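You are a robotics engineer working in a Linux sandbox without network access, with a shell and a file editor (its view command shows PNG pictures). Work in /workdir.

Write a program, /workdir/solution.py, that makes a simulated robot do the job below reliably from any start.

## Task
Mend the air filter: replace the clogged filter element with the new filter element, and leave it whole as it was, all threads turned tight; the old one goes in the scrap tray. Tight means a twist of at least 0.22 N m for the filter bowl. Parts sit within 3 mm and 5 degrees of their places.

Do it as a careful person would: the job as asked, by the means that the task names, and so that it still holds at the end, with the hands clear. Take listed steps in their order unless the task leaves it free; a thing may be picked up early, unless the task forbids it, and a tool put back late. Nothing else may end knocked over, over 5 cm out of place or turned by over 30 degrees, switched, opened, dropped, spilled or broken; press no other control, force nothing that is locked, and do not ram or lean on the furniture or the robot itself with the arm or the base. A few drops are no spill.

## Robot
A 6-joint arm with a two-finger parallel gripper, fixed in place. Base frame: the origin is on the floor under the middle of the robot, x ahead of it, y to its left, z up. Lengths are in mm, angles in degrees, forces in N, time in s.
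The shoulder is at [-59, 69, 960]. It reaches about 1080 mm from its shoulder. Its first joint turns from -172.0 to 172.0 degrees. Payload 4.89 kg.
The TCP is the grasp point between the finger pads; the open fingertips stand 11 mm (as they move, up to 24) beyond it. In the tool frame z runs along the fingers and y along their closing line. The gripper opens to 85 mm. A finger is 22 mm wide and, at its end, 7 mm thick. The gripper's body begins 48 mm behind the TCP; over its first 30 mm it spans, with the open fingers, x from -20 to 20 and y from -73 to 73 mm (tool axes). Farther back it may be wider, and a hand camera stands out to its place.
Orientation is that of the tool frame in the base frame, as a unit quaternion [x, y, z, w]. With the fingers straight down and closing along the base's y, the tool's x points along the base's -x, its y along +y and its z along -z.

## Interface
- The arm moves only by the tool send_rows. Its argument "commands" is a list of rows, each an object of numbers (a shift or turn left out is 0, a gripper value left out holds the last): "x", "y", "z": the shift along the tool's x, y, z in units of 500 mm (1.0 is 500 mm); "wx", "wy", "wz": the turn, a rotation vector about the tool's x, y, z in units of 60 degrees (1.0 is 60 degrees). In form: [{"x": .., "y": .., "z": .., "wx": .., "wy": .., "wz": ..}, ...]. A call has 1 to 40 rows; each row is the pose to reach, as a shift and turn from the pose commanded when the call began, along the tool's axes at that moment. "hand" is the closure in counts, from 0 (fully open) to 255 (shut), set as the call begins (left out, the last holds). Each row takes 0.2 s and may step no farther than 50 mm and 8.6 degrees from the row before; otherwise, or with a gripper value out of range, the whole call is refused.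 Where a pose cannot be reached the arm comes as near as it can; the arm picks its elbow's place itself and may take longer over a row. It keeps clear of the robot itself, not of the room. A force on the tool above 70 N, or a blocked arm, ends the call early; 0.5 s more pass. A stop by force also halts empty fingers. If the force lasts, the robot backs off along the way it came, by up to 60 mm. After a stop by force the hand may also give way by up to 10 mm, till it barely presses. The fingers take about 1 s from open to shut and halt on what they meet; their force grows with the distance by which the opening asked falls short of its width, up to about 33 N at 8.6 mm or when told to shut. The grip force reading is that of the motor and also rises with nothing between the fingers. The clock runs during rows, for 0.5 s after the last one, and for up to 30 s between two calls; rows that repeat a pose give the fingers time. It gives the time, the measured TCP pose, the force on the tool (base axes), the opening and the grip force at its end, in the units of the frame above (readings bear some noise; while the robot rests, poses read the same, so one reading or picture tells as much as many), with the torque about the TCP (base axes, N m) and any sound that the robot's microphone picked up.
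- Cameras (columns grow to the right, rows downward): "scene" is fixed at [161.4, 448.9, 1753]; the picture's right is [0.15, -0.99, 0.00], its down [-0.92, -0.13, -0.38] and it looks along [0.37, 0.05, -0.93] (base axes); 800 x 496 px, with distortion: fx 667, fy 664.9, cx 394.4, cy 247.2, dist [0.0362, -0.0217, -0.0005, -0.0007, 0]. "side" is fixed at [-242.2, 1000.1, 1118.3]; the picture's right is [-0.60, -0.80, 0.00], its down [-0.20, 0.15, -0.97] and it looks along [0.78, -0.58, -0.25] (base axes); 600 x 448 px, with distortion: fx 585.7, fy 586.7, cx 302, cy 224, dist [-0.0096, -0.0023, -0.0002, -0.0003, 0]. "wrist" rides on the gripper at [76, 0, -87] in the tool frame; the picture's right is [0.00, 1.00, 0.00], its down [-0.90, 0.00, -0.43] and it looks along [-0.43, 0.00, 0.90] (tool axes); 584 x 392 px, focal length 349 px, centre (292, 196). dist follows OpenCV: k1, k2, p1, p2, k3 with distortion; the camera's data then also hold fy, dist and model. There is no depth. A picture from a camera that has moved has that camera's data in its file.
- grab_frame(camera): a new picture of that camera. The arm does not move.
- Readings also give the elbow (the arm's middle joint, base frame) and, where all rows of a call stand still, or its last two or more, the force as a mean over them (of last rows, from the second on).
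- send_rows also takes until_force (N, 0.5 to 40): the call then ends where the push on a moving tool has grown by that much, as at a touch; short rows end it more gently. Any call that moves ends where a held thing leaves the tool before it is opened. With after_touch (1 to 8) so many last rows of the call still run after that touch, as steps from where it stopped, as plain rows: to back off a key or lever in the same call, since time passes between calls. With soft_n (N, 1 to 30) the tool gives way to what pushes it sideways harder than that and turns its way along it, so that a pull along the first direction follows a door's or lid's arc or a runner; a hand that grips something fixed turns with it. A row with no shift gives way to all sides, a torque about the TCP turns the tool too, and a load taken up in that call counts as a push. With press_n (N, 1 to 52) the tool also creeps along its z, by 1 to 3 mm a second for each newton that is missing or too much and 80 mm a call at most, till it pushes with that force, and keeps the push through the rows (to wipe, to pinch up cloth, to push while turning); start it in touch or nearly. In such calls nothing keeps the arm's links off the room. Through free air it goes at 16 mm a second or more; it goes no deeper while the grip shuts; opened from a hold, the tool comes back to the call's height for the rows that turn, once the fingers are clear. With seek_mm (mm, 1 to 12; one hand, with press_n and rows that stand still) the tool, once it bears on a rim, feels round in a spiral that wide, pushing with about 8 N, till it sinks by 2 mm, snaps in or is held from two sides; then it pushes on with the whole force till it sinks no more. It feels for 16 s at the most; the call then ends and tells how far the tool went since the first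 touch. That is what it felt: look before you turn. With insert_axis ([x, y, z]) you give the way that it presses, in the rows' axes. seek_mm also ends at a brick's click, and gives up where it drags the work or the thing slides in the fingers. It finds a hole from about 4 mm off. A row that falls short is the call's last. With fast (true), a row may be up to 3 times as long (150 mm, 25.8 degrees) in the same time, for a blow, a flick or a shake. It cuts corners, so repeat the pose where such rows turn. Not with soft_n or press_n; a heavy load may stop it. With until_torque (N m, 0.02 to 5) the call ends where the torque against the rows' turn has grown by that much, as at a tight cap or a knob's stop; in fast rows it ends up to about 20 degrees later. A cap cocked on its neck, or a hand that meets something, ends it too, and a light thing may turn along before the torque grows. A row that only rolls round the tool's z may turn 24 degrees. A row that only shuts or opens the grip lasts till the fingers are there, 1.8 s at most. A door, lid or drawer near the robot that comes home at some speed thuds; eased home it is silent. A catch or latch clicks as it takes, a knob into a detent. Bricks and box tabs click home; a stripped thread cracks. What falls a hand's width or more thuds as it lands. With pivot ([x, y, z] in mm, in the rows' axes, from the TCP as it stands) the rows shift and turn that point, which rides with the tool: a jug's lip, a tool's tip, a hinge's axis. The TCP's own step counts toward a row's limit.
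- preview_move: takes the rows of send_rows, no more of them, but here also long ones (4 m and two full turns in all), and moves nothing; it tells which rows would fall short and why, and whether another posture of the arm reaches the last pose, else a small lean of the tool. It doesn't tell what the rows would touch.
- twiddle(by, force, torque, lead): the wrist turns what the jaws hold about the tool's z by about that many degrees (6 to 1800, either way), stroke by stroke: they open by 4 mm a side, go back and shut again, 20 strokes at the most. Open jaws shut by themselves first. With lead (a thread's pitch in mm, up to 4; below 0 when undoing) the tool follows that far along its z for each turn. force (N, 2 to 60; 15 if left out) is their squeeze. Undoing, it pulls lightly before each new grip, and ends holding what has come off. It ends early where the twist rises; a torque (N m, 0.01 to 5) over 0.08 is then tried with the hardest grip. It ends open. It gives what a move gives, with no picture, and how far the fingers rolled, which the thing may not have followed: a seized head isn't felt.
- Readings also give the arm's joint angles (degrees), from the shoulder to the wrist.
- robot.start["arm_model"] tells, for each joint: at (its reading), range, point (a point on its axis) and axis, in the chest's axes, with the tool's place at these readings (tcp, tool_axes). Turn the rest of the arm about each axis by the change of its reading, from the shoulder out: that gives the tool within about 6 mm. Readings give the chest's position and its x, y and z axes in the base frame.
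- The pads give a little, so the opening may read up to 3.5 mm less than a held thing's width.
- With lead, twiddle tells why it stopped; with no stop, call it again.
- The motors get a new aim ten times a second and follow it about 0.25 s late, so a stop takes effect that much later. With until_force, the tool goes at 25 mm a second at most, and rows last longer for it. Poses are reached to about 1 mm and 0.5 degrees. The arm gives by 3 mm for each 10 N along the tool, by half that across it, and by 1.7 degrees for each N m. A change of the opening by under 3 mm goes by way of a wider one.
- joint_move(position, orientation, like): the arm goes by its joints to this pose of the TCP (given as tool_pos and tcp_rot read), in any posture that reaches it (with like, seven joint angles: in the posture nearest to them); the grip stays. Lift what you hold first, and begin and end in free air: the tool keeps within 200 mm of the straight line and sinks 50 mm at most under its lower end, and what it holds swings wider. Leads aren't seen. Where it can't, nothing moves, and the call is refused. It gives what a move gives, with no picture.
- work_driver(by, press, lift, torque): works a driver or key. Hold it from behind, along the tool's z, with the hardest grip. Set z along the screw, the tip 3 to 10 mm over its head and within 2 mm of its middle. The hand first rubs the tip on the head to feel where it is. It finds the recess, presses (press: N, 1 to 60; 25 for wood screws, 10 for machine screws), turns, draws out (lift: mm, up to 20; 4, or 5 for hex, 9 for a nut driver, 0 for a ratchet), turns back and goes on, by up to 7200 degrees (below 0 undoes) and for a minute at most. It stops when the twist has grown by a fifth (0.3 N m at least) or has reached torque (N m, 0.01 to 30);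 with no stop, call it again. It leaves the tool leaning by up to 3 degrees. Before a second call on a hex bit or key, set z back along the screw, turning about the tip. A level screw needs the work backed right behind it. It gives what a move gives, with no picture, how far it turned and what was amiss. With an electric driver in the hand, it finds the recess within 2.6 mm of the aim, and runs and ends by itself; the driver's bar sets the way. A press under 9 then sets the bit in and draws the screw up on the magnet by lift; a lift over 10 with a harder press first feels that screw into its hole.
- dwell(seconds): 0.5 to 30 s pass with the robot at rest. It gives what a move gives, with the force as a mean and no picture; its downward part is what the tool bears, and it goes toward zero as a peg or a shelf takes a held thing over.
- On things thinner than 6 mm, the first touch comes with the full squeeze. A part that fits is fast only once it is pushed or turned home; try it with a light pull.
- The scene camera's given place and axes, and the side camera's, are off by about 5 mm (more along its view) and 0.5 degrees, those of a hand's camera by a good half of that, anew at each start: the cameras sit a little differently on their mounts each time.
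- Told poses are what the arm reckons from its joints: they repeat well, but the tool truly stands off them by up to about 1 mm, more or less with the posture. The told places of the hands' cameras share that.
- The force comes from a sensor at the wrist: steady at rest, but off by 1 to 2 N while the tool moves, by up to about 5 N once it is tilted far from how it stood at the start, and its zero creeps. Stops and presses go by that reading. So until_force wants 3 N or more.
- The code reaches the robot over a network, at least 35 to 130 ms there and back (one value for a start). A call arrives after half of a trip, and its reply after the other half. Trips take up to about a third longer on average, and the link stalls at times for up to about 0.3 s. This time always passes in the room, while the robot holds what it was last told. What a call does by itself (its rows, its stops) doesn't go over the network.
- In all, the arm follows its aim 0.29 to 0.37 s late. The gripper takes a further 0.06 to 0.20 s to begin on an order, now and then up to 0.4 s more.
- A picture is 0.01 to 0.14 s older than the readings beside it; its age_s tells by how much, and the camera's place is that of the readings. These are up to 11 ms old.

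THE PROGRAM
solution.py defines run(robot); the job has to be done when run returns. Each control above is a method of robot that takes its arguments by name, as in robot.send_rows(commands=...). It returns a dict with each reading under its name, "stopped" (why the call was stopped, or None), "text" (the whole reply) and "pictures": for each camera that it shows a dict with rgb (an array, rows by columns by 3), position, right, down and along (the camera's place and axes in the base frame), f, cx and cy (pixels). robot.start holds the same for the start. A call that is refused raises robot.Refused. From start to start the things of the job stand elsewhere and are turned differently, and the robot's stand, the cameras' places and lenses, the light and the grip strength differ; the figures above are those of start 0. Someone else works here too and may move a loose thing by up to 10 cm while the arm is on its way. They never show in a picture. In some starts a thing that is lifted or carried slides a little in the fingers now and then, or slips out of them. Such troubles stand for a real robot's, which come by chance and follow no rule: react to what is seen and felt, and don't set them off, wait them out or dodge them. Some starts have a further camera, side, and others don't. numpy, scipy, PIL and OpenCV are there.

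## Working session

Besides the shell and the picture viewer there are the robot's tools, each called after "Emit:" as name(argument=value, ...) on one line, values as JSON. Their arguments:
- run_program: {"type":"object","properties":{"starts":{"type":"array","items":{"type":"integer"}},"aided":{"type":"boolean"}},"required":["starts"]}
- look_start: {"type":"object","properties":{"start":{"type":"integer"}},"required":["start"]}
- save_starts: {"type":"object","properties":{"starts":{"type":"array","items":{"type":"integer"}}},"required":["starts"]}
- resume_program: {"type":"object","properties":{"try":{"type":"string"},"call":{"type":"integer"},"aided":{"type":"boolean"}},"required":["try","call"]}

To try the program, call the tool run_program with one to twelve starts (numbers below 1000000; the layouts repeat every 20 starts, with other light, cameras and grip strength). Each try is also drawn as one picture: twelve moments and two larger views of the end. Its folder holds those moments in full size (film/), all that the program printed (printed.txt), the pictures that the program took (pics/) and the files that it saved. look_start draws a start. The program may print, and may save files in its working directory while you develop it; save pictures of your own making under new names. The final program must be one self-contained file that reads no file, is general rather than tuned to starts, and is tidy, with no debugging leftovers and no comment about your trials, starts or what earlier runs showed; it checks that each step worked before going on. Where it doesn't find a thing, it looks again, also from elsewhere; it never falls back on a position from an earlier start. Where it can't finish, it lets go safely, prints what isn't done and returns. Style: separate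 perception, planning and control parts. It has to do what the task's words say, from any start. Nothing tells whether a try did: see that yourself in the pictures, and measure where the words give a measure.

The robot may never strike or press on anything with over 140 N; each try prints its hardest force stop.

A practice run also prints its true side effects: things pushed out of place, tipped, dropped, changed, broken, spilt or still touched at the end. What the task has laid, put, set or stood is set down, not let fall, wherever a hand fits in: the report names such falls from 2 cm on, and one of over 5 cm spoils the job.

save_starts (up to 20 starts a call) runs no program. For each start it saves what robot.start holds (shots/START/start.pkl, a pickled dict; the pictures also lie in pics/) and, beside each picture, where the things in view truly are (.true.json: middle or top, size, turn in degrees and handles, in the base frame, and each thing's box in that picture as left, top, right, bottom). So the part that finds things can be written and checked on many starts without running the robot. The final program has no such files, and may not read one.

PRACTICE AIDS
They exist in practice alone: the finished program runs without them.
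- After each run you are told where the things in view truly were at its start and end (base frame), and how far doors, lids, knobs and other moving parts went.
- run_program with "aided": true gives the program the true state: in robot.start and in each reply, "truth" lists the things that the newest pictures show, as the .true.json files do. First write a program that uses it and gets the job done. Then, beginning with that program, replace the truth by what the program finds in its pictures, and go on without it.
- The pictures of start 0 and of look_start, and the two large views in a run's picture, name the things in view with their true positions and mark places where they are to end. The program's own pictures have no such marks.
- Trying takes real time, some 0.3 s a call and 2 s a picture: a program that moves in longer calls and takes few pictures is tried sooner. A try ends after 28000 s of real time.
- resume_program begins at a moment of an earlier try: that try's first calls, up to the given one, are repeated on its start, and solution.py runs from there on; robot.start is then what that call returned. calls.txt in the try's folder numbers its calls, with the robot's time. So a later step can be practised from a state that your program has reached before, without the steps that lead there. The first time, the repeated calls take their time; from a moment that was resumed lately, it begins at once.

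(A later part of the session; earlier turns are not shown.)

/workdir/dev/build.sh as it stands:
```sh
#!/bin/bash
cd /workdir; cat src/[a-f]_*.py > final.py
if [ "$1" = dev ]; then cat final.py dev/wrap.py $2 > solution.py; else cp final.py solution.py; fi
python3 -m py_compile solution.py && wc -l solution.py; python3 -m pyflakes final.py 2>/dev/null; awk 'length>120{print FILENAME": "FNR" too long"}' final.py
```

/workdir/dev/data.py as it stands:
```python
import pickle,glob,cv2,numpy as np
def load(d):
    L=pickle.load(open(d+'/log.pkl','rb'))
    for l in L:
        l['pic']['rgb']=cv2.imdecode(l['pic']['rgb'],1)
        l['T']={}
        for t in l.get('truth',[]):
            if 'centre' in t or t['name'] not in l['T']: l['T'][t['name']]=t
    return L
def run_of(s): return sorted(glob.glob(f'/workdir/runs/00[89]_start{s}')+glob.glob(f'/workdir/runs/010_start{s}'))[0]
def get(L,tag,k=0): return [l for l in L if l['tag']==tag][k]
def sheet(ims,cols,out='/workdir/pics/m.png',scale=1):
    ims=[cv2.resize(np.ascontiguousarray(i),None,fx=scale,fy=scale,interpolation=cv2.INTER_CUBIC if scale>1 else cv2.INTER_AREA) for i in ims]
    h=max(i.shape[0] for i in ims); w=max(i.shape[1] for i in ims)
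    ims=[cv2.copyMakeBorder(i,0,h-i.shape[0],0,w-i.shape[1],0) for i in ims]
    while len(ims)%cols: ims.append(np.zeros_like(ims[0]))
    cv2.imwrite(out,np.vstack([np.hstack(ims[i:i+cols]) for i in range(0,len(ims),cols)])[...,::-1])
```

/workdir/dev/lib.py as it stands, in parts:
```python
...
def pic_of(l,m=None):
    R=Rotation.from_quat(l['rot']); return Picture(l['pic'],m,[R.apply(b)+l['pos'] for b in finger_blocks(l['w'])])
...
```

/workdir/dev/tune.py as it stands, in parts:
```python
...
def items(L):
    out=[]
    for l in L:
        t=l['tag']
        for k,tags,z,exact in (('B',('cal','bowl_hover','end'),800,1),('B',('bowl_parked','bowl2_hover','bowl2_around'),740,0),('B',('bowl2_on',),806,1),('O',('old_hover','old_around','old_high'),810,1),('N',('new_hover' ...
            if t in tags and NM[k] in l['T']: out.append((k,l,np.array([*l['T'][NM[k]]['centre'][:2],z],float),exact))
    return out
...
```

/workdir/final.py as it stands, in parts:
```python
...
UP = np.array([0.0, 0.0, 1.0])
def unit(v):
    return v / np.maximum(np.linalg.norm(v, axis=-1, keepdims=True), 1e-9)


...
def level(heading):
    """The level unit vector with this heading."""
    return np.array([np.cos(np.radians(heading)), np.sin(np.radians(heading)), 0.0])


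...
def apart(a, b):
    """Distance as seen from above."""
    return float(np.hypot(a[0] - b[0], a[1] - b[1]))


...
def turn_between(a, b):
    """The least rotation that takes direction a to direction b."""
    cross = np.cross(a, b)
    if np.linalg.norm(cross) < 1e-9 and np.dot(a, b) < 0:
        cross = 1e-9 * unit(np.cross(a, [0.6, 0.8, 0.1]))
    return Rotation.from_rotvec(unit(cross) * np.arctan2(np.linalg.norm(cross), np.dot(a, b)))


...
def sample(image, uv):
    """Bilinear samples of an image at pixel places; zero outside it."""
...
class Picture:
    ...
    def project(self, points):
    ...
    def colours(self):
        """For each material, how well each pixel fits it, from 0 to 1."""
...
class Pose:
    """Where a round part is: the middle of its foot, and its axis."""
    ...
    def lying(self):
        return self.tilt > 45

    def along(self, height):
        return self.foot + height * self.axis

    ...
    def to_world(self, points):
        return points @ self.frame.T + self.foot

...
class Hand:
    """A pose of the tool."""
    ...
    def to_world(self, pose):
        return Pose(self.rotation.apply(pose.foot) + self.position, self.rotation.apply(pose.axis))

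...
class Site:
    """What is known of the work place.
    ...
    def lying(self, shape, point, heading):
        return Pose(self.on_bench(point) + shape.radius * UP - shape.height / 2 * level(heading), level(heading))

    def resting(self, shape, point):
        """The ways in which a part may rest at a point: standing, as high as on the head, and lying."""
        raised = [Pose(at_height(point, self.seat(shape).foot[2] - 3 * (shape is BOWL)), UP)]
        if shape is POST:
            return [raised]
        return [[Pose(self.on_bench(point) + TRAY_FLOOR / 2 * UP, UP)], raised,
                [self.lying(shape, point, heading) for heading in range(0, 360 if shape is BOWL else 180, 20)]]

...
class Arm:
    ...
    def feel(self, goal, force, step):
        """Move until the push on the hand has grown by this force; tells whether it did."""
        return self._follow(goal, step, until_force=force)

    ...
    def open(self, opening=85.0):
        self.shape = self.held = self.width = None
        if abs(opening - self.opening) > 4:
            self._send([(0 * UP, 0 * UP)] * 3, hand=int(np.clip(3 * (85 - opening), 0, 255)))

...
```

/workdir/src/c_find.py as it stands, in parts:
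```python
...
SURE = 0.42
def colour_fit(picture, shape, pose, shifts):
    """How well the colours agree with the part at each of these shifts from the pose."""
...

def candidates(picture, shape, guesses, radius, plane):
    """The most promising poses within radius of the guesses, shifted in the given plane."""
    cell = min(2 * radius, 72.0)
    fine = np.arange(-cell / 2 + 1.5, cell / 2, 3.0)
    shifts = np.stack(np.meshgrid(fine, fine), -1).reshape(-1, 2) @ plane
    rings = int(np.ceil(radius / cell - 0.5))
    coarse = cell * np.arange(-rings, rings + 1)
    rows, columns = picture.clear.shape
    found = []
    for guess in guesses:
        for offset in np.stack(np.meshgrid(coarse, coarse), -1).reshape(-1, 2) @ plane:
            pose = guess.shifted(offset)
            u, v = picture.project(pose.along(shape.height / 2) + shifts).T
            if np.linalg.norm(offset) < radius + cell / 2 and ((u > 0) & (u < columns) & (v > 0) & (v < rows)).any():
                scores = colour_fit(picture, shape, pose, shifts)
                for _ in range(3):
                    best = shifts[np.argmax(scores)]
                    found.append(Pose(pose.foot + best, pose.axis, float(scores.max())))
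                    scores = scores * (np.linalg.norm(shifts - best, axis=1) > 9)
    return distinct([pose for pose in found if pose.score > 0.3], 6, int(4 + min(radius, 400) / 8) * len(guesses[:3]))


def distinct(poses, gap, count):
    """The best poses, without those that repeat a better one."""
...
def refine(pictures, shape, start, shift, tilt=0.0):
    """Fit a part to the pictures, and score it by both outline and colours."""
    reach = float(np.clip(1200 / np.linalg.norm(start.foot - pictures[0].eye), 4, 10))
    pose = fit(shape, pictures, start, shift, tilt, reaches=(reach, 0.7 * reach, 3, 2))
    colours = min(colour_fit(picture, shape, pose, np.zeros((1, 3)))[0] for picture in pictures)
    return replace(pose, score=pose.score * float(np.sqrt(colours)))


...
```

```bash
cd /workdir; cat > dev/show.sh <<'EOF'
#!/bin/bash
# run, truth key, lines, start pattern
awk -v pat="${4:-DROPPED}" '$0~pat{p=1} p' /workdir/runs/$1/trace.txt | grep -E "^[0-9]+ .*(feel|close|pull|thud)|^PIC|^ |^#" | grep -vE "look_at/travel|travel/feel.*[0-9] $|Next:" | sed -E 's/pick_up_fallen\/fetch\///; s/\/send_rows//; s/ j6=[^ ]*//; s/Tz=[^ ]* //; s/: the force on.*//; s/find_parts [a-z ]*://; s/ [0-9.]*s$//' | sed -E "s/\{.*('$2': [^)]*\)).*/\1/; s/\{.*\}//" | cut -c1-150 | head -$3
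EOF
chmod +x dev/show.sh; dev/show.sh 015_start42 "clo " 34; echo; dev/show.sh 015_start44 "clo " 22
```

```text
## DROPPED ('C', 'scrap_old', 2, 0.4)
## Setback: the clogged element has slipped out of the fingers.
PIC 22 locate/look_at/look 'clo ': ([490.0, 592.0, 754.0], 90)
     None
PIC 23 locate/search/overviews/look_at/look 'clo ': ([490.0, 592.0, 754.0], 90)
     None
     None
     foot [486.  571.6 756.7] tilt 88.9 score 0.66 err [-1.5 -0.5  3.1]
PIC 24 locate/search/look_at/look 'clo ': ([490.0, 592.0, 754.0], 90)
PIC 25 locate_free_spot/overviews/look_at/look 'clo ': ([490.0, 592.0, 754.0], 90)
PIC 26 locate_free_spot/overviews/look_at/look 'clo ': ([490.0, 592.0, 754.0], 90)
PIC 27 locate/look_at/look 'clo ': ([490.0, 592.0, 754.0], 90)
     foot [486.  572.4 752.9] tilt 87.1 score 0.68 err [-0.9  0.1 -0.1]
248 take/enclose/travel/move n=8 p=[488.7, 591.9, 885.1] F=[0.5, 0.2, -0.7] w=85.3 
252 take/enclose/open n=3 p=[489.1, 592.4, 843.9] F=[-0.5, 0.9, -0.3] w=72.4 
PIC 28 take/enclose/look 'clo ': ([490.0, 592.0, 754.0], 90)
     None
## Setback: the clogged element is no longer where it was.
PIC 29 locate/look_at/look 'clo ': ([490.0, 592.0, 754.0], 90)
     foot [485.7 572.4 753.1] tilt 87.1 score 0.66 err [-1.2  0.1  0.1]
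PIC 30 locate_free_spot/overviews/look_at/look 'clo ': ([490.0, 592.0, 754.0], 90)
PIC 31 locate_free_spot/overviews/look_at/look 'clo ': ([490.0, 592.0, 754.0], 90)
PIC 32 locate/look_at/look 'clo ': ([490.0, 592.0, 754.0], 90)
     foot [486.2 572.2 753.5] tilt 87.9 score 0.65 err [-0.8 -0.1  0.3]
270 take/enclose/travel/move n=8 p=[489.5, 592.3, 885.1] F=[0.9, 0.0, -0.2] w=85.3 
274 take/enclose/open n=3 p=[489.2, 592.3, 844.2] F=[0.6, -0.2, -0.9] w=72.4 
PIC 33 take/enclose/look 'clo ': ([490.0, 592.0, 754.0], 90)
     None
## Setback: the clogged element is no longer where it was.
PIC 34 locate/look_at/look 'clo ': ([490.0, 592.0, 754.0], 90)
     foot [485.9 572.3 753.5] tilt 87.5 score 0.64 err [-1.1  0.1  0.4]
PIC 35 locate_free_spot/overviews/look_at/look 'clo ': ([490.0, 592.0, 754.0], 90)
PIC 36 locate_free_spot/overviews/look_at/look 'clo ': ([490.0, 592.0, 754.0], 90)
PIC 37 locate/look_at/look 'clo ': ([490.0, 592.0, 754.0], 90)

## DROPPED ('C', 'scrap_old', 2, 0.4)
## Setback: the clogged element has slipped out of the fingers.
PIC 19 locate/look_at/look 'clo ': ([368.0, 565.0, 778.0], 0)
     None
PIC 20 locate/search/overviews/look_at/look 'clo ': ([368.0, 565.0, 778.0], 0)
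     None
     None
     None
PIC 21 locate/search/overviews/look_at/look 'clo ': ([368.0, 565.0, 778.0], 0)
     foot [374.  571.9 744.3] tilt 0.0 score 0.43 err [  6.    6.9 -13.7]
PIC 22 locate/search/look_at/look 'clo ': ([368.0, 565.0, 778.0], 0)
     None
     None
PIC 23 locate/search/overviews/look_at/look 'clo ': ([368.0, 565.0, 778.0], 0)
     None
     None
     foot [616.3 831.1 751.8] tilt 82.7 score 0.46 err [229.8 273.1 -23.7]
     foot [347.2 436.9 756.3] tilt 94.3 score 0.46 err [  -3.9 -117.5  -23.2]
PIC 24 locate/search/look_at/look 'clo ': ([368.0, 565.0, 778.0], 0)
PIC 25 locate/search/overviews/look_at/look 'clo ': ([368.0, 565.0, 778.0], 0)
     None
     None
```

```bash
cd /workdir && dev/show.sh 015_start41 newt 75 | grep -vE "locate_free|overviews" | tail -52; echo;  dev/show.sh 015_start45 newt 200 | grep -E "close|Setback|lower|enclose/look" | head -30; grep -B3 "fell short" runs/015_start45/trace.txt | cut -c1-420; cat > /tmp/v.py <<'EOF'
exec(open('/workdir/dev/lib.py').read())
A=load('/workdir/runs/015_start42'); B=load('/workdir/runs/015_start44'); C=load('/workdir/runs/015_start45')
k=[i for i,l in enumerate(C) if 'fallen' in l['tag'] and 'enclose' in l['tag']]
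sheet([A[i]['pic']['rgb'] for i in (27,28)]+[B[i]['pic']['rgb'] for i in (19,20)]+[C[i]['pic']['rgb'] for i in k[:2]],3,scale=0.8)
EOF
python3 /tmp/v.py
```

```text
295 take/enclose/settle/move n=2 p=[538.6, 511.1, 844.5] F=[-0.2, 0.1, 0.7] w=71.8 
298 take/enclose/feel n=9 p=[538.4, 510.6, 784.8] F=[-0.8, -0.4, 0.3] w=71.8 
PIC 34 take/enclose/look 'newt': ([538.0, 513.0, 755.0], 90)
     foot [527.8 494.6 754.6] tilt 89.9 score 0.67 err [ 0.8 -1.7 -0.3]
300 take/close n=5 p=[538.4, 510.6, 784.9] F=[-0.4, 0.0, 0.3] w=39.9 
303 take/pull/feel n=7 p=[538.6, 510.6, 793.3] F=[-0.7, -0.4, -0.6] w=0.0 ['stopped in row 7: the held thing left the tool; the commanded pose is ']
## Setback: the new element has slipped out of the fingers.
PIC 35 locate/look_at/look 'newt': ([538.0, 508.0, 754.0], 90)
     None
     None
     None
     None
     None
     foot [743.9 568.6 809. ] tilt 0.0 score 0.48 err [205.9  60.6  75. ]
PIC 38 locate/search/look_at/look 'newt': ([538.0, 508.0, 754.0], 90)
     foot [528.9 490.9 751. ] tilt 84.9 score 0.60 err [ 1.8 -0.5 -1.2]
PIC 39 locate/search/look_at/look 'newt': ([538.0, 508.0, 754.0], 90)
PIC 42 locate/look_at/look 'newt': ([538.0, 508.0, 754.0], 90)
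     foot [527.  489.5 754.6] tilt 86.8 score 0.69 err [-0.1 -1.7  1.7]
354 take/enclose/travel/move n=11 p=[538.1, 507.0, 884.6] F=[-0.4, -0.9, 0.3] w=85.1 
358 take/enclose/open n=3 p=[537.9, 506.3, 845.8] F=[-0.9, -0.3, 0.6] w=72.6 
PIC 43 take/enclose/look 'newt': ([538.0, 508.0, 754.0], 90)
     None
360 take/enclose/settle/move n=2 p=[538.8, 505.7, 844.6] F=[-1.0, 0.0, 0.4] w=72.6 
361 take/enclose/settle/move n=2 p=[538.4, 507.0, 844.9] F=[-0.4, -0.3, 0.4] w=72.6 
364 take/enclose/feel n=9 p=[538.1, 506.5, 784.7] F=[-0.5, -0.3, 0.6] w=72.6 
PIC 44 take/enclose/look 'newt': ([538.0, 508.0, 754.0], 90)
     foot [527.2 489.9 753.8] tilt 89.8 score 0.66 err [ 0.2 -1.5 -0.1]
367 take/close n=5 p=[538.1, 506.5, 784.7] F=[-0.2, -0.1, 0.9] w=39.9 
369 take/pull/feel n=7 p=[538.3, 506.5, 792.7] F=[-0.8, -0.2, -0.1] w=39.9 
PIC 45 put_aside/set_down/check_hold/look 'newt': ([439.0, 345.0, 793.0], 90)
    find_held new element: foot [447.9 324.7 793.7] tilt 89.2 score 0.74 err [-0.3 -2.5  1. ]
386 put_aside/set_down/lower/feel n=21 p=[441.9, 345.3, 784.6] F=[-1.0, -0.4, 0.5] w=39.9 ['stopped in row 17
PIC 46 put_aside/set_down/check_hold/look 'newt': ([441.0, 346.0, 755.0], 90)
    find_held new element: foot [449.8 325.5 755.7] tilt 90.0 score 0.78 err [-0.1 -2.6  0.7]
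390 take/enclose/travel/move n=4 p=[441.6, 345.1, 885.1] F=[-0.7, -0.4, -0.3] w=68.8 
395 take/enclose/travel/move n=17 p=[469.9, 287.1, 886.3] F=[-0.9, -0.4, -0.8] w=68.8 
401 take/enclose/open n=3 p=[469.2, 285.9, 800.1] F=[-1.0, -0.2, -0.6] w=62.3 
PIC 47 take/enclose/look 'newt': ([441.0, 345.0, 754.0], 90)
     None
403 take/enclose/settle/move n=2 p=[469.6, 287.0, 801.4] F=[-0.9, -0.6, -0.7] w=62.3 
404 take/enclose/settle/move n=2 p=[469.7, 286.9, 800.3] F=[-1.1, -0.4, -1.0] w=62.3 
407 take/enclose/feel n=9 p=[447.5, 331.1, 766.1] F=[-0.5, -0.7, -0.7] w=62.3 
PIC 48 take/enclose/look 'newt': ([441.0, 345.0, 754.0], 90)
     foot [450.1 326.  754.5] tilt 87.9 score 0.74 err [ 0.3 -1.1  1.2]
410 take/close n=5 p=[447.5, 331.0, 766.1] F=[-0.5, -0.8, -1.0] w=28.9 
412 take/pull/feel n=7 p=[447.6, 331.1, 773.8] F=[-0.8, -0.7, -1.6] w=28.9 
PIC 49 mount_part/locate/look_at/look 'newt': ([457.0, 518.0, 939.0], 145)
     foot [440.6 503.8 799.9] tilt 0.0 score 0.83 err 
PIC 50 mount_part/set_down/check_hold/look 'newt': ([441.0, 505.0, 878.0], 177)
    find_held new element: foot [443.5 505.  857.5] tilt 7.4 score 0.61 err [ 0.4 -1.6 -0.6]
429 mount_part/set_down/lower/feel n=26 p=[433.9, 497.8, 871.2] F=[-0.9, -0.4, -0.6] w=28.9 ['stopped in row 12

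## Setback: the new element has slipped out of the fingers.
284 take/enclose/travel/move n=7 p=[579.5, 639.0, 885.5] F=[0.1, -0.7, 0.1] w=85.3 
289 take/enclose/open n=3 p=[579.5, 639.0, 845.4] F=[0.0, -0.6, 0.0] w=72.4 
PIC 32 take/enclose/look 'newt': ([579.0, 640.0, 765.0], 53)
291 take/enclose/settle/move n=2 p=[579.0, 640.3, 844.1] F=[0.1, -0.5, -0.3] w=72.4 
292 take/enclose/settle/move n=2 p=[579.5, 639.4, 845.2] F=[-0.2, -0.6, -0.1] w=72.4 
295 take/enclose/feel n=9 p=[579.6, 639.5, 785.1] F=[0.3, -0.3, 0.2] w=72.4 
PIC 33 take/enclose/look 'newt': ([579.0, 640.0, 765.0], 53)
298 take/close n=5 p=[580.2, 639.5, 788.4] F=[-0.5, -2.3, 6.4] w=46.2 
301 take/close/open n=3 p=[580.3, 639.4, 789.8] F=[0.1, -0.6, 0.1] w=85.3 
## Setback: the fingers shut to 46 mm instead of 40 mm.
316 take/enclose/travel/move n=7 p=[580.5, 640.6, 885.7] F=[-0.1, -0.7, 0.2] w=85.3 
320 take/enclose/open n=3 p=[580.3, 640.1, 844.5] F=[0.0, -0.9, -0.1] w=72.4 
PIC 38 take/enclose/look 'newt': ([580.0, 641.0, 764.0], 53)
321 take/enclose/settle/move n=2 p=[579.7, 640.8, 845.5] F=[-0.1, -0.7, 0.1] w=72.4 
322 take/enclose/settle/move n=2 p=[580.2, 640.1, 844.5] F=[-0.1, -0.4, 0.2] w=72.4 
326 take/enclose/feel n=9 p=[580.1, 640.8, 784.8] F=[-0.2, -0.1, 0.2] w=72.4 
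PIC 39 take/enclose/look 'newt': ([580.0, 641.0, 764.0], 53)
329 take/close n=5 p=[581.8, 643.6, 796.1] F=[0.2, 2.9, 17.2] w=27.5 
332 take/close/open n=3 p=[581.9, 644.9, 799.1] F=[0.0, -0.9, 0.4] w=84.7 
## Setback: the fingers shut to 28 mm instead of 40 mm.
## Setback: the arm fell short of a pose.
348 take/enclose/travel/move n=7 p=[580.9, 640.2, 886.4] F=[0.1, -0.6, 0.2] w=84.7 
352 take/enclose/open n=3 p=[581.2, 640.2, 844.2] F=[-0.1, -0.7, 0.2] w=72.1 
PIC 44 take/enclose/look 'newt': ([581.0, 641.0, 763.0], 57)
354 take/enclose/settle/move n=2 p=[580.4, 641.3, 845.2] F=[0.3, -0.6, 0.2] w=72.1 
355 take/enclose/settle/move n=2 p=[581.2, 640.4, 845.2] F=[0.0, -1.1, 0.1] w=72.1 
359 take/enclose/feel n=9 p=[581.1, 640.7, 784.8] F=[0.0, -0.5, 0.2] w=72.1 
PIC 45 take/enclose/look 'newt': ([581.0, 641.0, 763.0], 57)
361 take/close n=5 p=[581.5, 640.7, 787.7] F=[-0.7, -1.6, 4.7] w=45.2 
## Setback: the fingers shut to 28 mm instead of 40 mm.
## Next: pick up what has fallen.
334 pick_up_fallen/fetch/locate/look_at/travel/move/send_rows n=4 p=[581.5, 641.8, 871.4] j6=39.7 F=[-0.3, -0.7, 0.2] Tz=-0.01 w=84.7 
## Setback: the arm fell short of a pose.
```

View /workdir/pics/m.png

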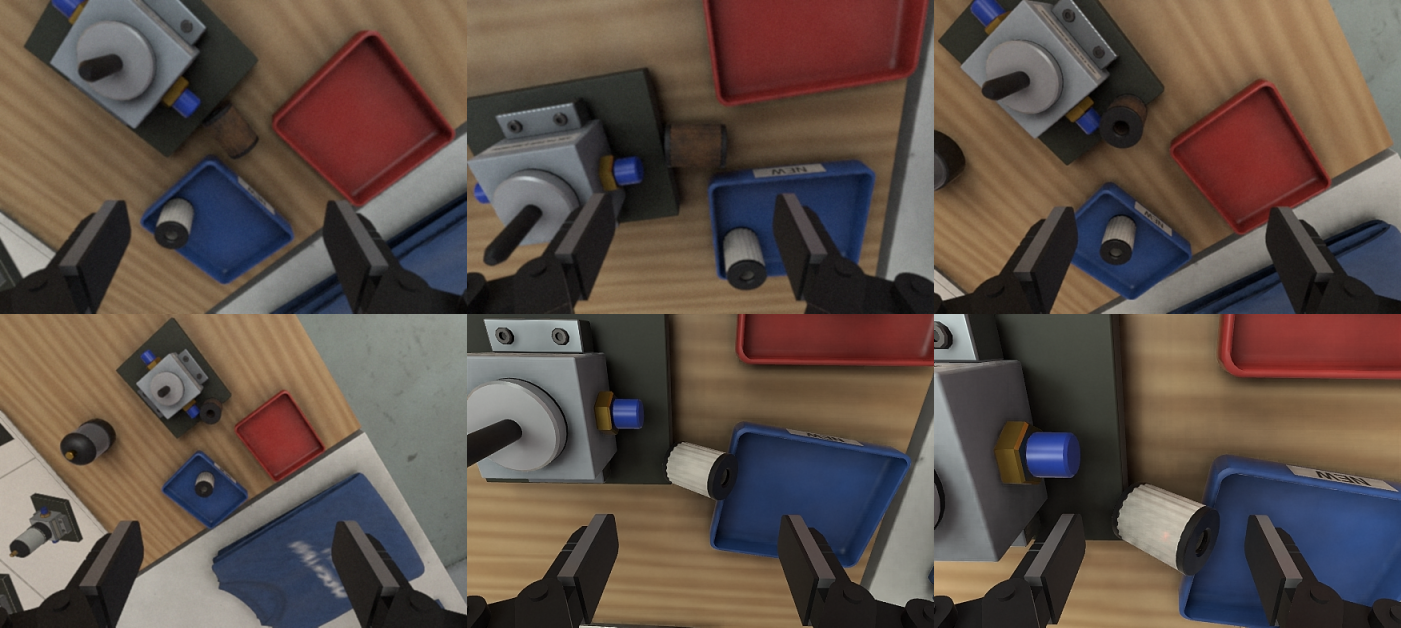

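```bash
cd /workdir && dev/build.sh dev
```

```text
1402 solution.py
```

Emit:
run_program(starts=[37,49,50,51,52,53,54,55,56,57,58,59], aided=true)

```text
start 37: the program ran to its end; ended at 396 s after 209 calls; force stops 0; side effects: none; picture: runs/016_start37/film.png
truly, at the start (base frame, mm): new filter element middle [534.0, 683.0, 764.0], turned -150.0 degrees; filter bowl middle [490.0, 505.0, 847.0], turned -90.0 degrees; clogged filter element middle [490.0, 505.0, 830.0], turned -90.0 degrees; scrap tray top [415.0, 670.0, 744.0], turned -90.0 degrees; red filter middle [646.0, 80.0, 753.0], turned -90.0 degrees; extension tube middle [720.0, 80.0, 756.0], turned -90.0 degrees; camera body middle [630.0, -35.0, 766.0], turned -90.0 degrees; optics holder middle [720.0, 80.0, 745.0], turned -90.0 degrees; camera lens middle [794.0, 80.0, 789.0], turned -90.0 degrees; leaflet middle [794.0, 412.0, 873.0], turned -105.0 degrees; filter stand middle [490.0, 505.0, 792.0], turned -90.0 degrees
truly, at the end (base frame, mm): new filter element middle [490.0, 505.0, 830.0], turned -157.0 degrees; filter bowl middle [490.0, 505.0, 847.0], turned 179.0 degrees; clogged filter element middle [415.0, 671.0, 764.0], turned -76.0 degrees; scrap tray top [415.0, 670.0, 744.0], turned -90.0 degrees; scrap tray middle [415.0, 670.0, 750.0], turned -90.0 degrees; spares tray middle [564.0, 658.0, 750.0], turned -79.0 degrees; filter stand middle [490.0, 505.0, 792.0], turned -90.0 degrees; folded blue t-shirt middle [514.0, 931.0, 769.0], turned -89.0 degrees; folded blue t-shirt middle [531.0, 936.0, 749.0], turned -91.0 degrees
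The bowl is tight at 0.38 N m.
The air filter is mended.

start 49: the program ran to its end; ended at 405 s after 226 calls; force stops 0; side effects: none; picture: runs/016_start49/film.png
truly, at the start (base frame, mm): new filter element middle [504.0, 716.0, 764.0], turned -23.0 degrees; filter bowl middle [440.0, 505.0, 847.0], turned -90.0 degrees; clogged filter element middle [440.0, 505.0, 830.0], turned -90.0 degrees; scrap tray top [365.0, 670.0, 744.0], turned -90.0 degrees
truly, at the end (base frame, mm): new filter element middle [440.0, 505.0, 830.0], turned -32.0 degrees; filter bowl middle [440.0, 505.0, 847.0], turned -178.0 degrees; clogged filter element middle [366.0, 670.0, 764.0], turned -76.0 degrees; scrap tray top [365.0, 670.0, 744.0], turned -90.0 degrees; scrap tray middle [365.0, 670.0, 750.0], turned -90.0 degrees; spares tray middle [490.0, 675.0, 750.0], turned -95.0 degrees; filter stand middle [440.0, 505.0, 792.0], turned -90.0 degrees; folded blue t-shirt middle [464.0, 931.0, 769.0], turned -89.0 degrees; folded blue t-shirt middle [481.0, 936.0, 749.0], turned -91.0 degrees
Setback: the fingers did not get round the new element.
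The bowl is tight at 0.37 N m.
The air filter is mended.

start 50: the program ran to its end; ended at 414 s after 214 calls; force stops 0; side effects: none; picture: runs/016_start50/film.png
truly, at the start (base frame, mm): new filter element middle [497.0, 636.0, 764.0], turned -7.0 degrees; filter bowl middle [440.0, 505.0, 847.0], turned -90.0 degrees; clogged filter element middle [440.0, 505.0, 830.0], turned -90.0 degrees; scrap tray top [365.0, 670.0, 744.0], turned -90.0 degrees; filter stand middle [440.0, 505.0, 792.0], turned -90.0 degrees
truly, at the end (base frame, mm): new filter element middle [440.0, 505.0, 830.0], turned 1.0 degrees; filter bowl middle [440.0, 505.0, 847.0], turned -179.0 degrees; clogged filter element middle [366.0, 670.0, 764.0], turned -76.0 degrees; scrap tray top [365.0, 670.0, 744.0], turned -90.0 degrees; scrap tray middle [365.0, 670.0, 750.0], turned -90.0 degrees; spares tray middle [505.0, 665.0, 750.0], turned -80.0 degrees; filter stand middle [440.0, 505.0, 792.0], turned -90.0 degrees; folded blue t-shirt middle [464.0, 931.0, 769.0], turned -89.0 degrees; folded blue t-shirt middle [481.0, 936.0, 749.0], turned -91.0 degrees
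The bowl is tight at 0.36 N m.
The air filter is mended.

start 51: the program ran to its end; ended at 412 s after 213 calls; force stops 0; side effects: none; picture: runs/016_start51/film.png
truly, at the start (base frame, mm): new filter element middle [506.0, 687.0, 764.0], turned 78.0 degrees; filter bowl middle [390.0, 505.0, 847.0], turned -90.0 degrees; clogged filter element middle [390.0, 505.0, 830.0], turned -90.0 degrees; scrap tray top [315.0, 670.0, 744.0], turned -90.0 degrees; leaflet middle [693.0, 464.0, 873.0], turned -93.0 degrees; filter stand middle [390.0, 505.0, 792.0], turned -90.0 degrees; red filter middle [546.0, 80.0, 753.0], turned -90.0 degrees; extension tube middle [620.0, 80.0, 756.0], turned -90.0 degrees; camera lens middle [694.0, 80.0, 789.0], turned -90.0 degrees; optics holder middle [620.0, 80.0, 745.0], turned -90.0 degrees; spares tray middle [482.0, 657.0, 750.0], turned -90.0 degrees
truly, at the end (base frame, mm): new filter element middle [390.0, 505.0, 830.0], turned 89.0 degrees; filter bowl middle [390.0, 505.0, 847.0], turned 180.0 degrees; clogged filter element middle [315.0, 670.0, 764.0], turned -77.0 degrees; scrap tray top [315.0, 670.0, 744.0], turned -90.0 degrees; scrap tray middle [315.0, 670.0, 750.0], turned -90.0 degrees; filter stand middle [390.0, 505.0, 792.0], turned -90.0 degrees; spares tray middle [482.0, 657.0, 750.0], turned -90.0 degrees; folded blue t-shirt middle [413.0, 931.0, 769.0], turned -89.0 degrees; folded blue t-shirt middle [430.0, 936.0, 749.0], turned -91.0 degrees
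The bowl is tight at 0.37 N m.
The air filter is mended.

start 52: the program ran to its end; ended at 420 s after 212 calls; force stops 0; side effects: none; picture: runs/016_start52/film.png
truly, at the start (base frame, mm): new filter element middle [490.0, 632.0, 764.0], turned 73.0 degrees; filter bowl middle [440.0, 455.0, 847.0], turned -90.0 degrees; clogged filter element middle [440.0, 455.0, 830.0], turned -90.0 degrees; scrap tray top [390.0, 599.0, 744.0], turned -90.0 degrees; leaflet middle [703.0, 448.0, 873.0], turned -98.0 degrees; red filter middle [596.0, 30.0, 753.0], turned -90.0 degrees; filter stand middle [440.0, 455.0, 792.0], turned -90.0 degrees; extension tube middle [670.0, 30.0, 756.0], turned -90.0 degrees; optics holder middle [670.0, 30.0, 745.0], turned -90.0 degrees; camera lens middle [744.0, 30.0, 789.0], turned -90.0 degrees
truly, at the end (base frame, mm): new filter element middle [440.0, 455.0, 830.0], turned 65.0 degrees; filter bowl middle [440.0, 455.0, 847.0], turned 177.0 degrees; clogged filter element middle [390.0, 600.0, 764.0], turned -78.0 degrees; scrap tray top [390.0, 599.0, 744.0], turned -90.0 degrees; scrap tray middle [390.0, 599.0, 750.0], turned -90.0 degrees; filter stand middle [440.0, 455.0, 792.0], turned -90.0 degrees; spares tray middle [512.0, 611.0, 750.0], turned -87.0 degrees; folded blue t-shirt middle [464.0, 881.0, 769.0], turned -89.0 degrees; leaflet middle [703.0, 448.0, 873.0], turned -98.0 degrees; folded blue t-shirt middle [481.0, 886.0, 749.0], turned -91.0 degrees
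The bowl is tight at 0.37 N m.
The air filter is mended.

start 53: the program ran to its end; ended at 413 s after 211 calls; force stops 0; side effects: none; picture: runs/016_start53/film.png
truly, at the start (base frame, mm): new filter element middle [492.0, 662.0, 764.0], turned -138.0 degrees; filter bowl middle [440.0, 555.0, 847.0], turned -90.0 degrees; clogged filter element middle [440.0, 555.0, 830.0], turned -90.0 degrees; scrap tray top [365.0, 720.0, 744.0], turned -90.0 degrees
truly, at the end (base frame, mm): new filter element middle [440.0, 555.0, 830.0], turned -125.0 degrees; filter bowl middle [440.0, 555.0, 847.0], turned 178.0 degrees; clogged filter element middle [365.0, 720.0, 764.0], turned -77.0 degrees; scrap tray top [365.0, 720.0, 744.0], turned -90.0 degrees; scrap tray middle [365.0, 720.0, 750.0], turned -90.0 degrees; spares tray middle [485.0, 703.0, 750.0], turned -93.0 degrees; filter stand middle [440.0, 555.0, 792.0], turned -90.0 degrees; folded blue t-shirt middle [464.0, 981.0, 769.0], turned -89.0 degrees; folded blue t-shirt middle [481.0, 986.0, 749.0], turned -91.0 degrees
The bowl is tight at 0.38 N m.
The air filter is mended.

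start 54: the program ran to its end; ended at 412 s after 209 calls; force stops 0; side effects: none; picture: runs/016_start54/film.png
truly, at the start (base frame, mm): new filter element middle [733.0, -499.0, 764.0], turned -97.0 degrees; filter bowl middle [605.0, -440.0, 847.0], turned 180.0 degrees; clogged filter element middle [605.0, -440.0, 830.0], turned 180.0 degrees; scrap tray top [770.0, -365.0, 744.0], turned 180.0 degrees
truly, at the end (base frame, mm): new filter element middle [605.0, -440.0, 830.0], turned -93.0 degrees; filter bowl middle [605.0, -440.0, 847.0], turned 93.0 degrees; clogged filter element middle [770.0, -365.0, 764.0], turned -168.0 degrees; scrap tray top [770.0, -365.0, 744.0], turned -180.0 degrees; scrap tray middle [770.0, -365.0, 750.0], turned -180.0 degrees; filter stand middle [605.0, -440.0, 792.0], turned 180.0 degrees; spares tray middle [775.0, -520.0, 750.0], turned -178.0 degrees; folded blue t-shirt middle [1031.0, -464.0, 769.0], turned -179.0 degrees; folded blue t-shirt middle [1036.0, -481.0, 749.0], turned 179.0 degrees
The bowl is tight at 0.36 N m.
The air filter is mended.

start 55: the program ran to its end; ended at 407 s after 210 calls; force stops 0; side effects: none; picture: runs/016_start55/film.png
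truly, at the start (base frame, mm): new filter element middle [621.0, 615.0, 764.0], turned -52.0 degrees; filter bowl middle [540.0, 455.0, 847.0], turned -90.0 degrees; clogged filter element middle [540.0, 455.0, 830.0], turned -90.0 degrees; scrap tray top [465.0, 620.0, 744.0], turned -90.0 degrees; filter stand middle [540.0, 455.0, 792.0], turned -90.0 degrees
truly, at the end (base frame, mm): new filter element middle [540.0, 455.0, 830.0], turned -58.0 degrees; filter bowl middle [540.0, 455.0, 847.0], turned -178.0 degrees; clogged filter element middle [465.0, 620.0, 764.0], turned -76.0 degrees; scrap tray top [465.0, 620.0, 744.0], turned -90.0 degrees; scrap tray middle [465.0, 620.0, 750.0], turned -90.0 degrees; filter stand middle [540.0, 455.0, 792.0], turned -90.0 degrees; spares tray middle [646.0, 606.0, 750.0], turned -95.0 degrees; folded blue t-shirt middle [564.0, 881.0, 769.0], turned -89.0 degrees; folded blue t-shirt middle [581.0, 886.0, 749.0], turned -91.0 degrees
The bowl is tight at 0.36 N m.
The air filter is mended.

start 56: the program ran to its end; ended at 421 s after 213 calls; force stops 0; side effects: none; picture: runs/016_start56/film.png
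truly, at the start (base frame, mm): new filter element middle [684.0, -531.0, 764.0], turned -179.0 degrees; filter bowl middle [605.0, -440.0, 847.0], turned 180.0 degrees; clogged filter element middle [605.0, -440.0, 830.0], turned 180.0 degrees; scrap tray top [770.0, -365.0, 744.0], turned 180.0 degrees; filter stand middle [605.0, -440.0, 792.0], turned 180.0 degrees; scrap tray middle [770.0, -365.0, 750.0], turned 180.0 degrees; spares tray middle [671.0, -563.0, 750.0], turned -179.0 degrees
truly, at the end (base frame, mm): new filter element middle [605.0, -440.0, 830.0], turned -149.0 degrees; filter bowl middle [605.0, -440.0, 847.0], turned 89.0 degrees; clogged filter element middle [770.0, -366.0, 764.0], turned -167.0 degrees; scrap tray top [770.0, -365.0, 744.0], turned 180.0 degrees; scrap tray middle [770.0, -365.0, 750.0], turned 180.0 degrees; filter stand middle [605.0, -440.0, 792.0], turned -180.0 degrees; spares tray middle [670.0, -563.0, 750.0], turned -179.0 degrees; folded blue t-shirt middle [1031.0, -464.0, 769.0], turned -179.0 degrees; folded blue t-shirt middle [1036.0, -481.0, 749.0], turned 179.0 degrees
The bowl is tight at 0.39 N m.
The air filter is mended.

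start 57: the program ran to its end; ended at 412 s after 211 calls; force stops 0; side effects: none; picture: runs/016_start57/film.png
truly, at the start (base frame, mm): new filter element middle [534.0, 683.0, 764.0], turned -150.0 degrees; filter bowl middle [490.0, 505.0, 847.0], turned -90.0 degrees; clogged filter element middle [490.0, 505.0, 830.0], turned -90.0 degrees; scrap tray top [415.0, 670.0, 744.0], turned -90.0 degrees; scrap tray middle [415.0, 670.0, 750.0], turned -90.0 degrees; filter stand middle [490.0, 505.0, 792.0], turned -90.0 degrees
truly, at the end (base frame, mm): new filter element middle [490.0, 505.0, 830.0], turned -158.0 degrees; filter bowl middle [490.0, 505.0, 847.0], turned -178.0 degrees; clogged filter element middle [415.0, 670.0, 764.0], turned -76.0 degrees; scrap tray top [415.0, 670.0, 744.0], turned -90.0 degrees; scrap tray middle [415.0, 670.0, 750.0], turned -90.0 degrees; spares tray middle [564.0, 658.0, 750.0], turned -79.0 degrees; filter stand middle [490.0, 505.0, 792.0], turned -90.0 degrees; folded blue t-shirt middle [514.0, 931.0, 769.0], turned -89.0 degrees; folded blue t-shirt middle [531.0, 936.0, 749.0], turned -91.0 degrees
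The bowl is tight at 0.36 N m.
The air filter is mended.

start 58: the program ran to its end; ended at 408 s after 213 calls; force stops 0; side effects: none; picture: runs/016_start58/film.png
truly, at the start (base frame, mm): new filter element middle [449.0, 688.0, 764.0], turned 57.0 degrees; filter bowl middle [390.0, 555.0, 847.0], turned -90.0 degrees; clogged filter element middle [390.0, 555.0, 830.0], turned -90.0 degrees; scrap tray top [315.0, 720.0, 744.0], turned -90.0 degrees
truly, at the end (base frame, mm): new filter element middle [390.0, 555.0, 830.0], turned 63.0 degrees; filter bowl middle [390.0, 555.0, 847.0], turned -175.0 degrees; clogged filter element middle [316.0, 721.0, 764.0], turned -75.0 degrees; scrap tray top [315.0, 720.0, 744.0], turned -90.0 degrees; scrap tray middle [315.0, 720.0, 750.0], turned -90.0 degrees; filter stand middle [390.0, 555.0, 792.0], turned -90.0 degrees; spares tray middle [480.0, 720.0, 750.0], turned -96.0 degrees; folded blue t-shirt middle [414.0, 981.0, 769.0], turned -89.0 degrees; folded blue t-shirt middle [431.0, 986.0, 749.0], turned -91.0 degrees
The bowl is tight at 0.35 N m.
The air filter is mended.

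start 59: the program ran to its end; ended at 425 s after 210 calls; force stops 0; side effects: none; picture: runs/016_start59/film.png
truly, at the start (base frame, mm): new filter element middle [426.0, 689.0, 764.0], turned 3.0 degrees; filter bowl middle [390.0, 505.0, 847.0], turned -90.0 degrees; clogged filter element middle [390.0, 505.0, 830.0], turned -90.0 degrees; scrap tray top [315.0, 670.0, 744.0], turned -90.0 degrees; filter stand middle [390.0, 505.0, 792.0], turned -90.0 degrees; scrap tray middle [315.0, 670.0, 750.0], turned -90.0 degrees; spares tray middle [452.0, 660.0, 750.0], turned -87.0 degrees
truly, at the end (base frame, mm): new filter element middle [390.0, 506.0, 830.0], turned -5.0 degrees; filter bowl middle [390.0, 505.0, 847.0], turned 180.0 degrees; clogged filter element middle [315.0, 671.0, 764.0], turned -75.0 degrees; scrap tray top [315.0, 670.0, 744.0], turned -90.0 degrees; scrap tray middle [315.0, 670.0, 750.0], turned -90.0 degrees; spares tray middle [452.0, 660.0, 750.0], turned -87.0 degrees; filter stand middle [390.0, 505.0, 792.0], turned -90.0 degrees; folded blue t-shirt middle [413.0, 931.0, 769.0], turned -89.0 degrees; folded blue t-shirt middle [430.0, 936.0, 749.0], turned -91.0 degrees
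The bowl is tight at 0.38 N m.
The air filter is mended.
```

```bash
cd /workdir && dev/show.sh 016_start49 newt 22 "fit the new"; cat > /tmp/v.py <<'EOF'
exec(open('/workdir/dev/lib.py').read())
np.set_printoptions(precision=0,suppress=True,linewidth=200)
for d in sorted(glob.glob('/workdir/runs/01[26]_start*')):
    L=load(d); out=[]; prev=None
    for l in L:
        if l['held'] and 'check_hold' in l['tag']:
            n={'bowl':'filter bowl','new element':'new filter element','clogged element':'clogged filter element'}[l['held'][0]]
            if n not in l['T']: continue
            H=Hand(np.array(l['pos']),Rotation.from_quat(l['rot'])); P=H.to_world(Pose(*l['held'][1:]))
            e=H.rotation.inv().apply(np.array(l['T'][n]['centre'])-P.along(47 if 'bowl' in n else 20))
            if np.abs(e).max()>2.5 or l['T'][n].get('tilt',0)>3: out.append(f"{n[:3]} {e} t{l['T'][n].get('tilt')}")
    if out: print(d[-11:],out)
EOF
python3 /tmp/v.py
```

```text
PIC 23 mount_part/fetch/locate/look_at/look 'newt': ([504.0, 716.0, 764.0], 0)
     foot [504.  716.1 744.8] tilt 0.0 score 0.69 err [-0.   0.1  0.8]
211 mount_part/fetch/take/enclose/travel/move n=3 p=[503.2, 715.8, 886.2] F=[0.0, -0.3, 0.1] w=85.1 
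215 mount_part/fetch/take/enclose/open n=3 p=[504.0, 716.3, 847.4] F=[0.4, -0.4, 0.2] w=62.3 
PIC 24 mount_part/fetch/take/enclose/look 'newt': ([504.0, 716.0, 764.0], 0)
     foot [504.2 716.2 744.8] tilt 0.0 score 0.69 err [0.2 0.2 0.8]
216 mount_part/fetch/take/enclose/settle/move n=2 p=[504.8, 717.0, 848.6] F=[0.0, -0.3, 0.1] w=62.3 
217 mount_part/fetch/take/enclose/settle/move n=2 p=[504.0, 715.3, 847.4] F=[0.1, -0.1, 0.0] w=62.3 
220 mount_part/fetch/take/enclose/feel n=9 p=[503.9, 716.2, 788.0] F=[0.0, -0.1, 0.2] w=62.3 
PIC 25 mount_part/fetch/take/enclose/look 'newt': ([472.0, 664.0, 764.0], 0)
     None
222 mount_part/fetch/take/enclose/move n=5 p=[504.4, 716.5, 847.7] F=[-0.1, -0.3, -0.3] w=62.3 
## Setback: the fingers did not get round the new element.
PIC 26 mount_part/fetch/locate/look_at/look 'newt': ([472.0, 664.0, 764.0], 0)
     foot [471.9 663.3 745.6] tilt 0.0 score 0.57 err [-0.1 -0.7  1.6]
228 mount_part/fetch/take/enclose/travel/move n=3 p=[472.4, 663.0, 885.7] F=[0.1, -0.1, 0.0] w=85.1 
232 mount_part/fetch/take/enclose/open n=3 p=[472.3, 663.2, 849.0] F=[-0.4, -0.1, 0.3] w=62.3 
PIC 27 mount_part/fetch/take/enclose/look 'newt': ([472.0, 664.0, 764.0], 0)
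     foot [471.9 663.4 744.7] tilt 0.0 score 0.74 err [-0.1 -0.6  0.7]
234 mount_part/fetch/take/enclose/settle/move n=2 p=[471.0, 663.9, 847.7] F=[0.2, -0.4, 0.0] w=62.3 
235 mount_part/fetch/take/enclose/settle/move n=2 p=[472.4, 663.0, 847.8] F=[-0.4, -0.1, 0.0] w=62.3 
238 mount_part/fetch/take/enclose/feel n=9 p=[471.6, 663.2, 787.5] F=[0.1, -0.3, 0.2] w=62.3 
012_start24 ['fil [-0. -1.  5.] t0']
012_start26 ['fil [-0.  0.  3.] t1']
016_start37 ['fil [-0. -1.  3.] t0', 'new [ 1. -0. -5.] t0']
016_start49 ['fil [-0.  0.  8.] t1']
016_start51 ['clo [ 0.  1. -5.] t0']
016_start58 ['clo [ 0.  0. -7.] t0']
```

```bash
cd /workdir && cat > dev/mk_lying.py <<'EOF'
exec(open('/workdir/dev/lib.py').read())
NAMES={'filter bowl':'BOWL','new filter element':'NEW','clogged filter element':'CLOGGED'}
out=[]
for d in sorted(glob.glob('/workdir/runs/01[345]_start*')):
    L=load(d); seen={}
    for i,l in enumerate(L):
        for n,S in NAMES.items():
            t=l['T'].get(n)
            if not t or 'centre' not in t or l['held'] or 'fallen' not in l['tag'] or not (t.get('tilt',0)%180>45 and t['tilt']<135) or t['centre'][2]<700: continue
            pic=pic_of(l,l['mount']); c=np.array(t['centre'],float)
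            if sample(pic.clear,pic.project(c+np.array([[25,0,0],[-25,0,0],[0,25,0],[0,-25,0]]))).min()<0.99: continue
            far=np.linalg.norm(pic.eye-c)>330
            key=(n,far,tuple(np.round(c/20)),tuple(np.round(np.array(l['pos'])/40)))
            if key in seen or sum(k[:2]==key[:2] for k in seen)>=5: continue
            seen[key]=1; out.append(dict(run=d[-11:],i=i,S=S,c=c,far=far,l=l,t=t))
pickle.dump(out,open('/workdir/dev/lying.pkl','wb'))
from collections import Counter; print(Counter((o['S'],o['far']) for o in out))
EOF
python3 dev/mk_lying.py; cat > dev/ev9.py <<'EOF'
exec(open('/workdir/dev/lib.py').read())
from multiprocessing import Pool
cv2.setNumThreads(1)
np.set_printoptions(precision=1,suppress=True,linewidth=200)
D=[o for o in pickle.load(open('/workdir/dev/lying.pkl','rb')) if o['far']]
def one(o):
    S=globals()[o['S']]; l=o['l']; pic=pic_of(l,l['mount']); site=Site(l['head'])
    ray=pic.axes.T@unit(np.array([0,0.2,1.])); pt=pic.eye+ray*(site.bench-pic.eye[2])/ray[2]
    G=site.resting(S,pt)[-1]; t=time.process_time()
    C=candidates(pic,S,G,340,np.eye(3)[:2])
    rank=next((k for k,q in enumerate(C) if apart(q.along(S.height/2),o['c'])<10),-1)
    P=distinct([refine([pic],S,q,(3,3,2),12) for q in C],25,8)
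    good=[p.score for p in P if apart(p.along(S.height/2),o['c'])<7]; bad=[p.score for p in P if apart(p.along(S.height/2),o['c'])>25]
    return o['S'],o['run'],o['i'],rank,max(good,default=0),max(bad,default=0),time.process_time()-t
if __name__=='__main__':
    with Pool(2) as P: R=P.map(one,D)
    for S in ('NEW','CLOGGED','BOWL'):
        r=[x for x in R if x[0]==S]
        print(S,'recall',sum(x[4]>=SURE for x in r),'of',len(r),'t %.1f'%np.mean([x[6] for x in r]))
        print('  rank',[x[3] for x in r]); print('  good',' '.join('%.2f'%x[4] for x in r)); print('  bad ',' '.join('%.2f'%x[5] for x in r))
EOF
time python3 dev/ev9.py
```

```text
Counter({('NEW', np.False_): 20, ('NEW', np.True_): 19, ('BOWL', np.False_): 10, ('BOWL', np.True_): 10, ('CLOGGED', np.True_): 10, ('CLOGGED', np.False_): 9})
NEW recall 7 of 19 t 6.3
  rank [-1, -1, -1, -1, 24, -1, -1, 134, -1, -1, 5, 18, 35, 69, 5, -1, -1, -1, -1]
  good 0.00 0.00 0.00 0.00 0.63 0.00 0.00 0.62 0.00 0.00 0.70 0.78 0.67 0.44 0.81 0.00 0.00 0.00 0.00
  bad  0.44 0.46 0.58 0.51 0.42 0.38 0.52 0.50 0.40 0.41 0.43 0.44 0.52 0.46 0.45 0.39 0.43 0.44 0.41
CLOGGED recall 8 of 10 t 5.9
  rank [0, 0, 0, 0, 0, 0, 1, 0, 0, 0]
  good 0.71 0.69 0.64 0.70 0.72 0.66 0.55 0.64 0.42 0.00
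  bad  0.37 0.54 0.53 0.54 0.52 0.29 0.37 0.42 0.40 0.36
BOWL recall 10 of 10 t 9.3
  rank [3, 18, 9, 0, 0, 29, 37, 40, 84, 0]
  good 0.75 0.70 0.68 0.73 0.74 0.60 0.61 0.63 0.54 0.72
  bad  0.54 0.43 0.36 0.45 0.43 0.35 0.35 0.30 0.43 0.49
real	2m19.578s
user	4m32.894s
sys	0m0.260s
```

```bash
cd /workdir && python3 - <<'EOF'
def sub(f,a,b):
    s=open(f).read(); assert s.count(a)==1,(f,a,s.count(a)); open(f,'w').write(s.replace(a,b))
sub('src/c_find.py','''def candidates(''','''def stands_out(picture, shape, pose, shifts):
    """How little of the colour of the part's body there is round about it, at each of these shifts from the pose."""
    middle = pose.along(shape.height / 2)
    ring = (np.hypot(shape.radius, shape.height / 2) + 2) * np.array([level(turn) for turn in range(0, 360, 20)])
    ring = middle + turn_between(UP, unit(picture.eye - middle)).apply(ring)
    return 1 - sample(picture.colours[shape.tells[-1]], picture.project(ring + shifts[:, None])).mean(axis=1)


def candidates(''')
sub('src/c_find.py','''                scores = colour_fit(picture, shape, pose, shifts)
''','''                scores = colour_fit(picture, shape, pose, shifts)
                if pose.lying:
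                    scores *= stands_out(picture, shape, pose, shifts)
''')
EOF
python3 dev/ev9.py
```

```text
NEW recall 19 of 19 t 5.9
  rank [4, 2, 6, 8, 0, 1, 2, 0, 2, 0, 0, 0, 0, 0, 0, 5, 0, 1, 0]
  good 0.60 0.60 0.65 0.69 0.63 0.60 0.63 0.62 0.65 0.60 0.70 0.78 0.64 0.67 0.81 0.58 0.60 0.64 0.56
  bad  0.45 0.50 0.53 0.45 0.26 0.41 0.41 0.42 0.40 0.37 0.52 0.39 0.46 0.45 0.46 0.39 0.42 0.41 0.40
CLOGGED recall 7 of 10 t 5.7
  rank [0, 2, 0, 5, 0, 3, -1, 0, 2, 0]
  good 0.71 0.69 0.64 0.70 0.72 0.65 0.00 0.64 0.41 0.28
  bad  0.37 0.54 0.53 0.54 0.52 0.29 0.37 0.42 0.40 0.36
BOWL recall 10 of 10 t 7.2
  rank [0, 0, 0, 0, 0, 0, 0, 0, 1, 0]
  good 0.75 0.70 0.71 0.73 0.74 0.60 0.61 0.63 0.54 0.72
  bad  0.25 0.45 0.38 0.29 0.28 0.23 0.50 0.31 0.27 0.49
```

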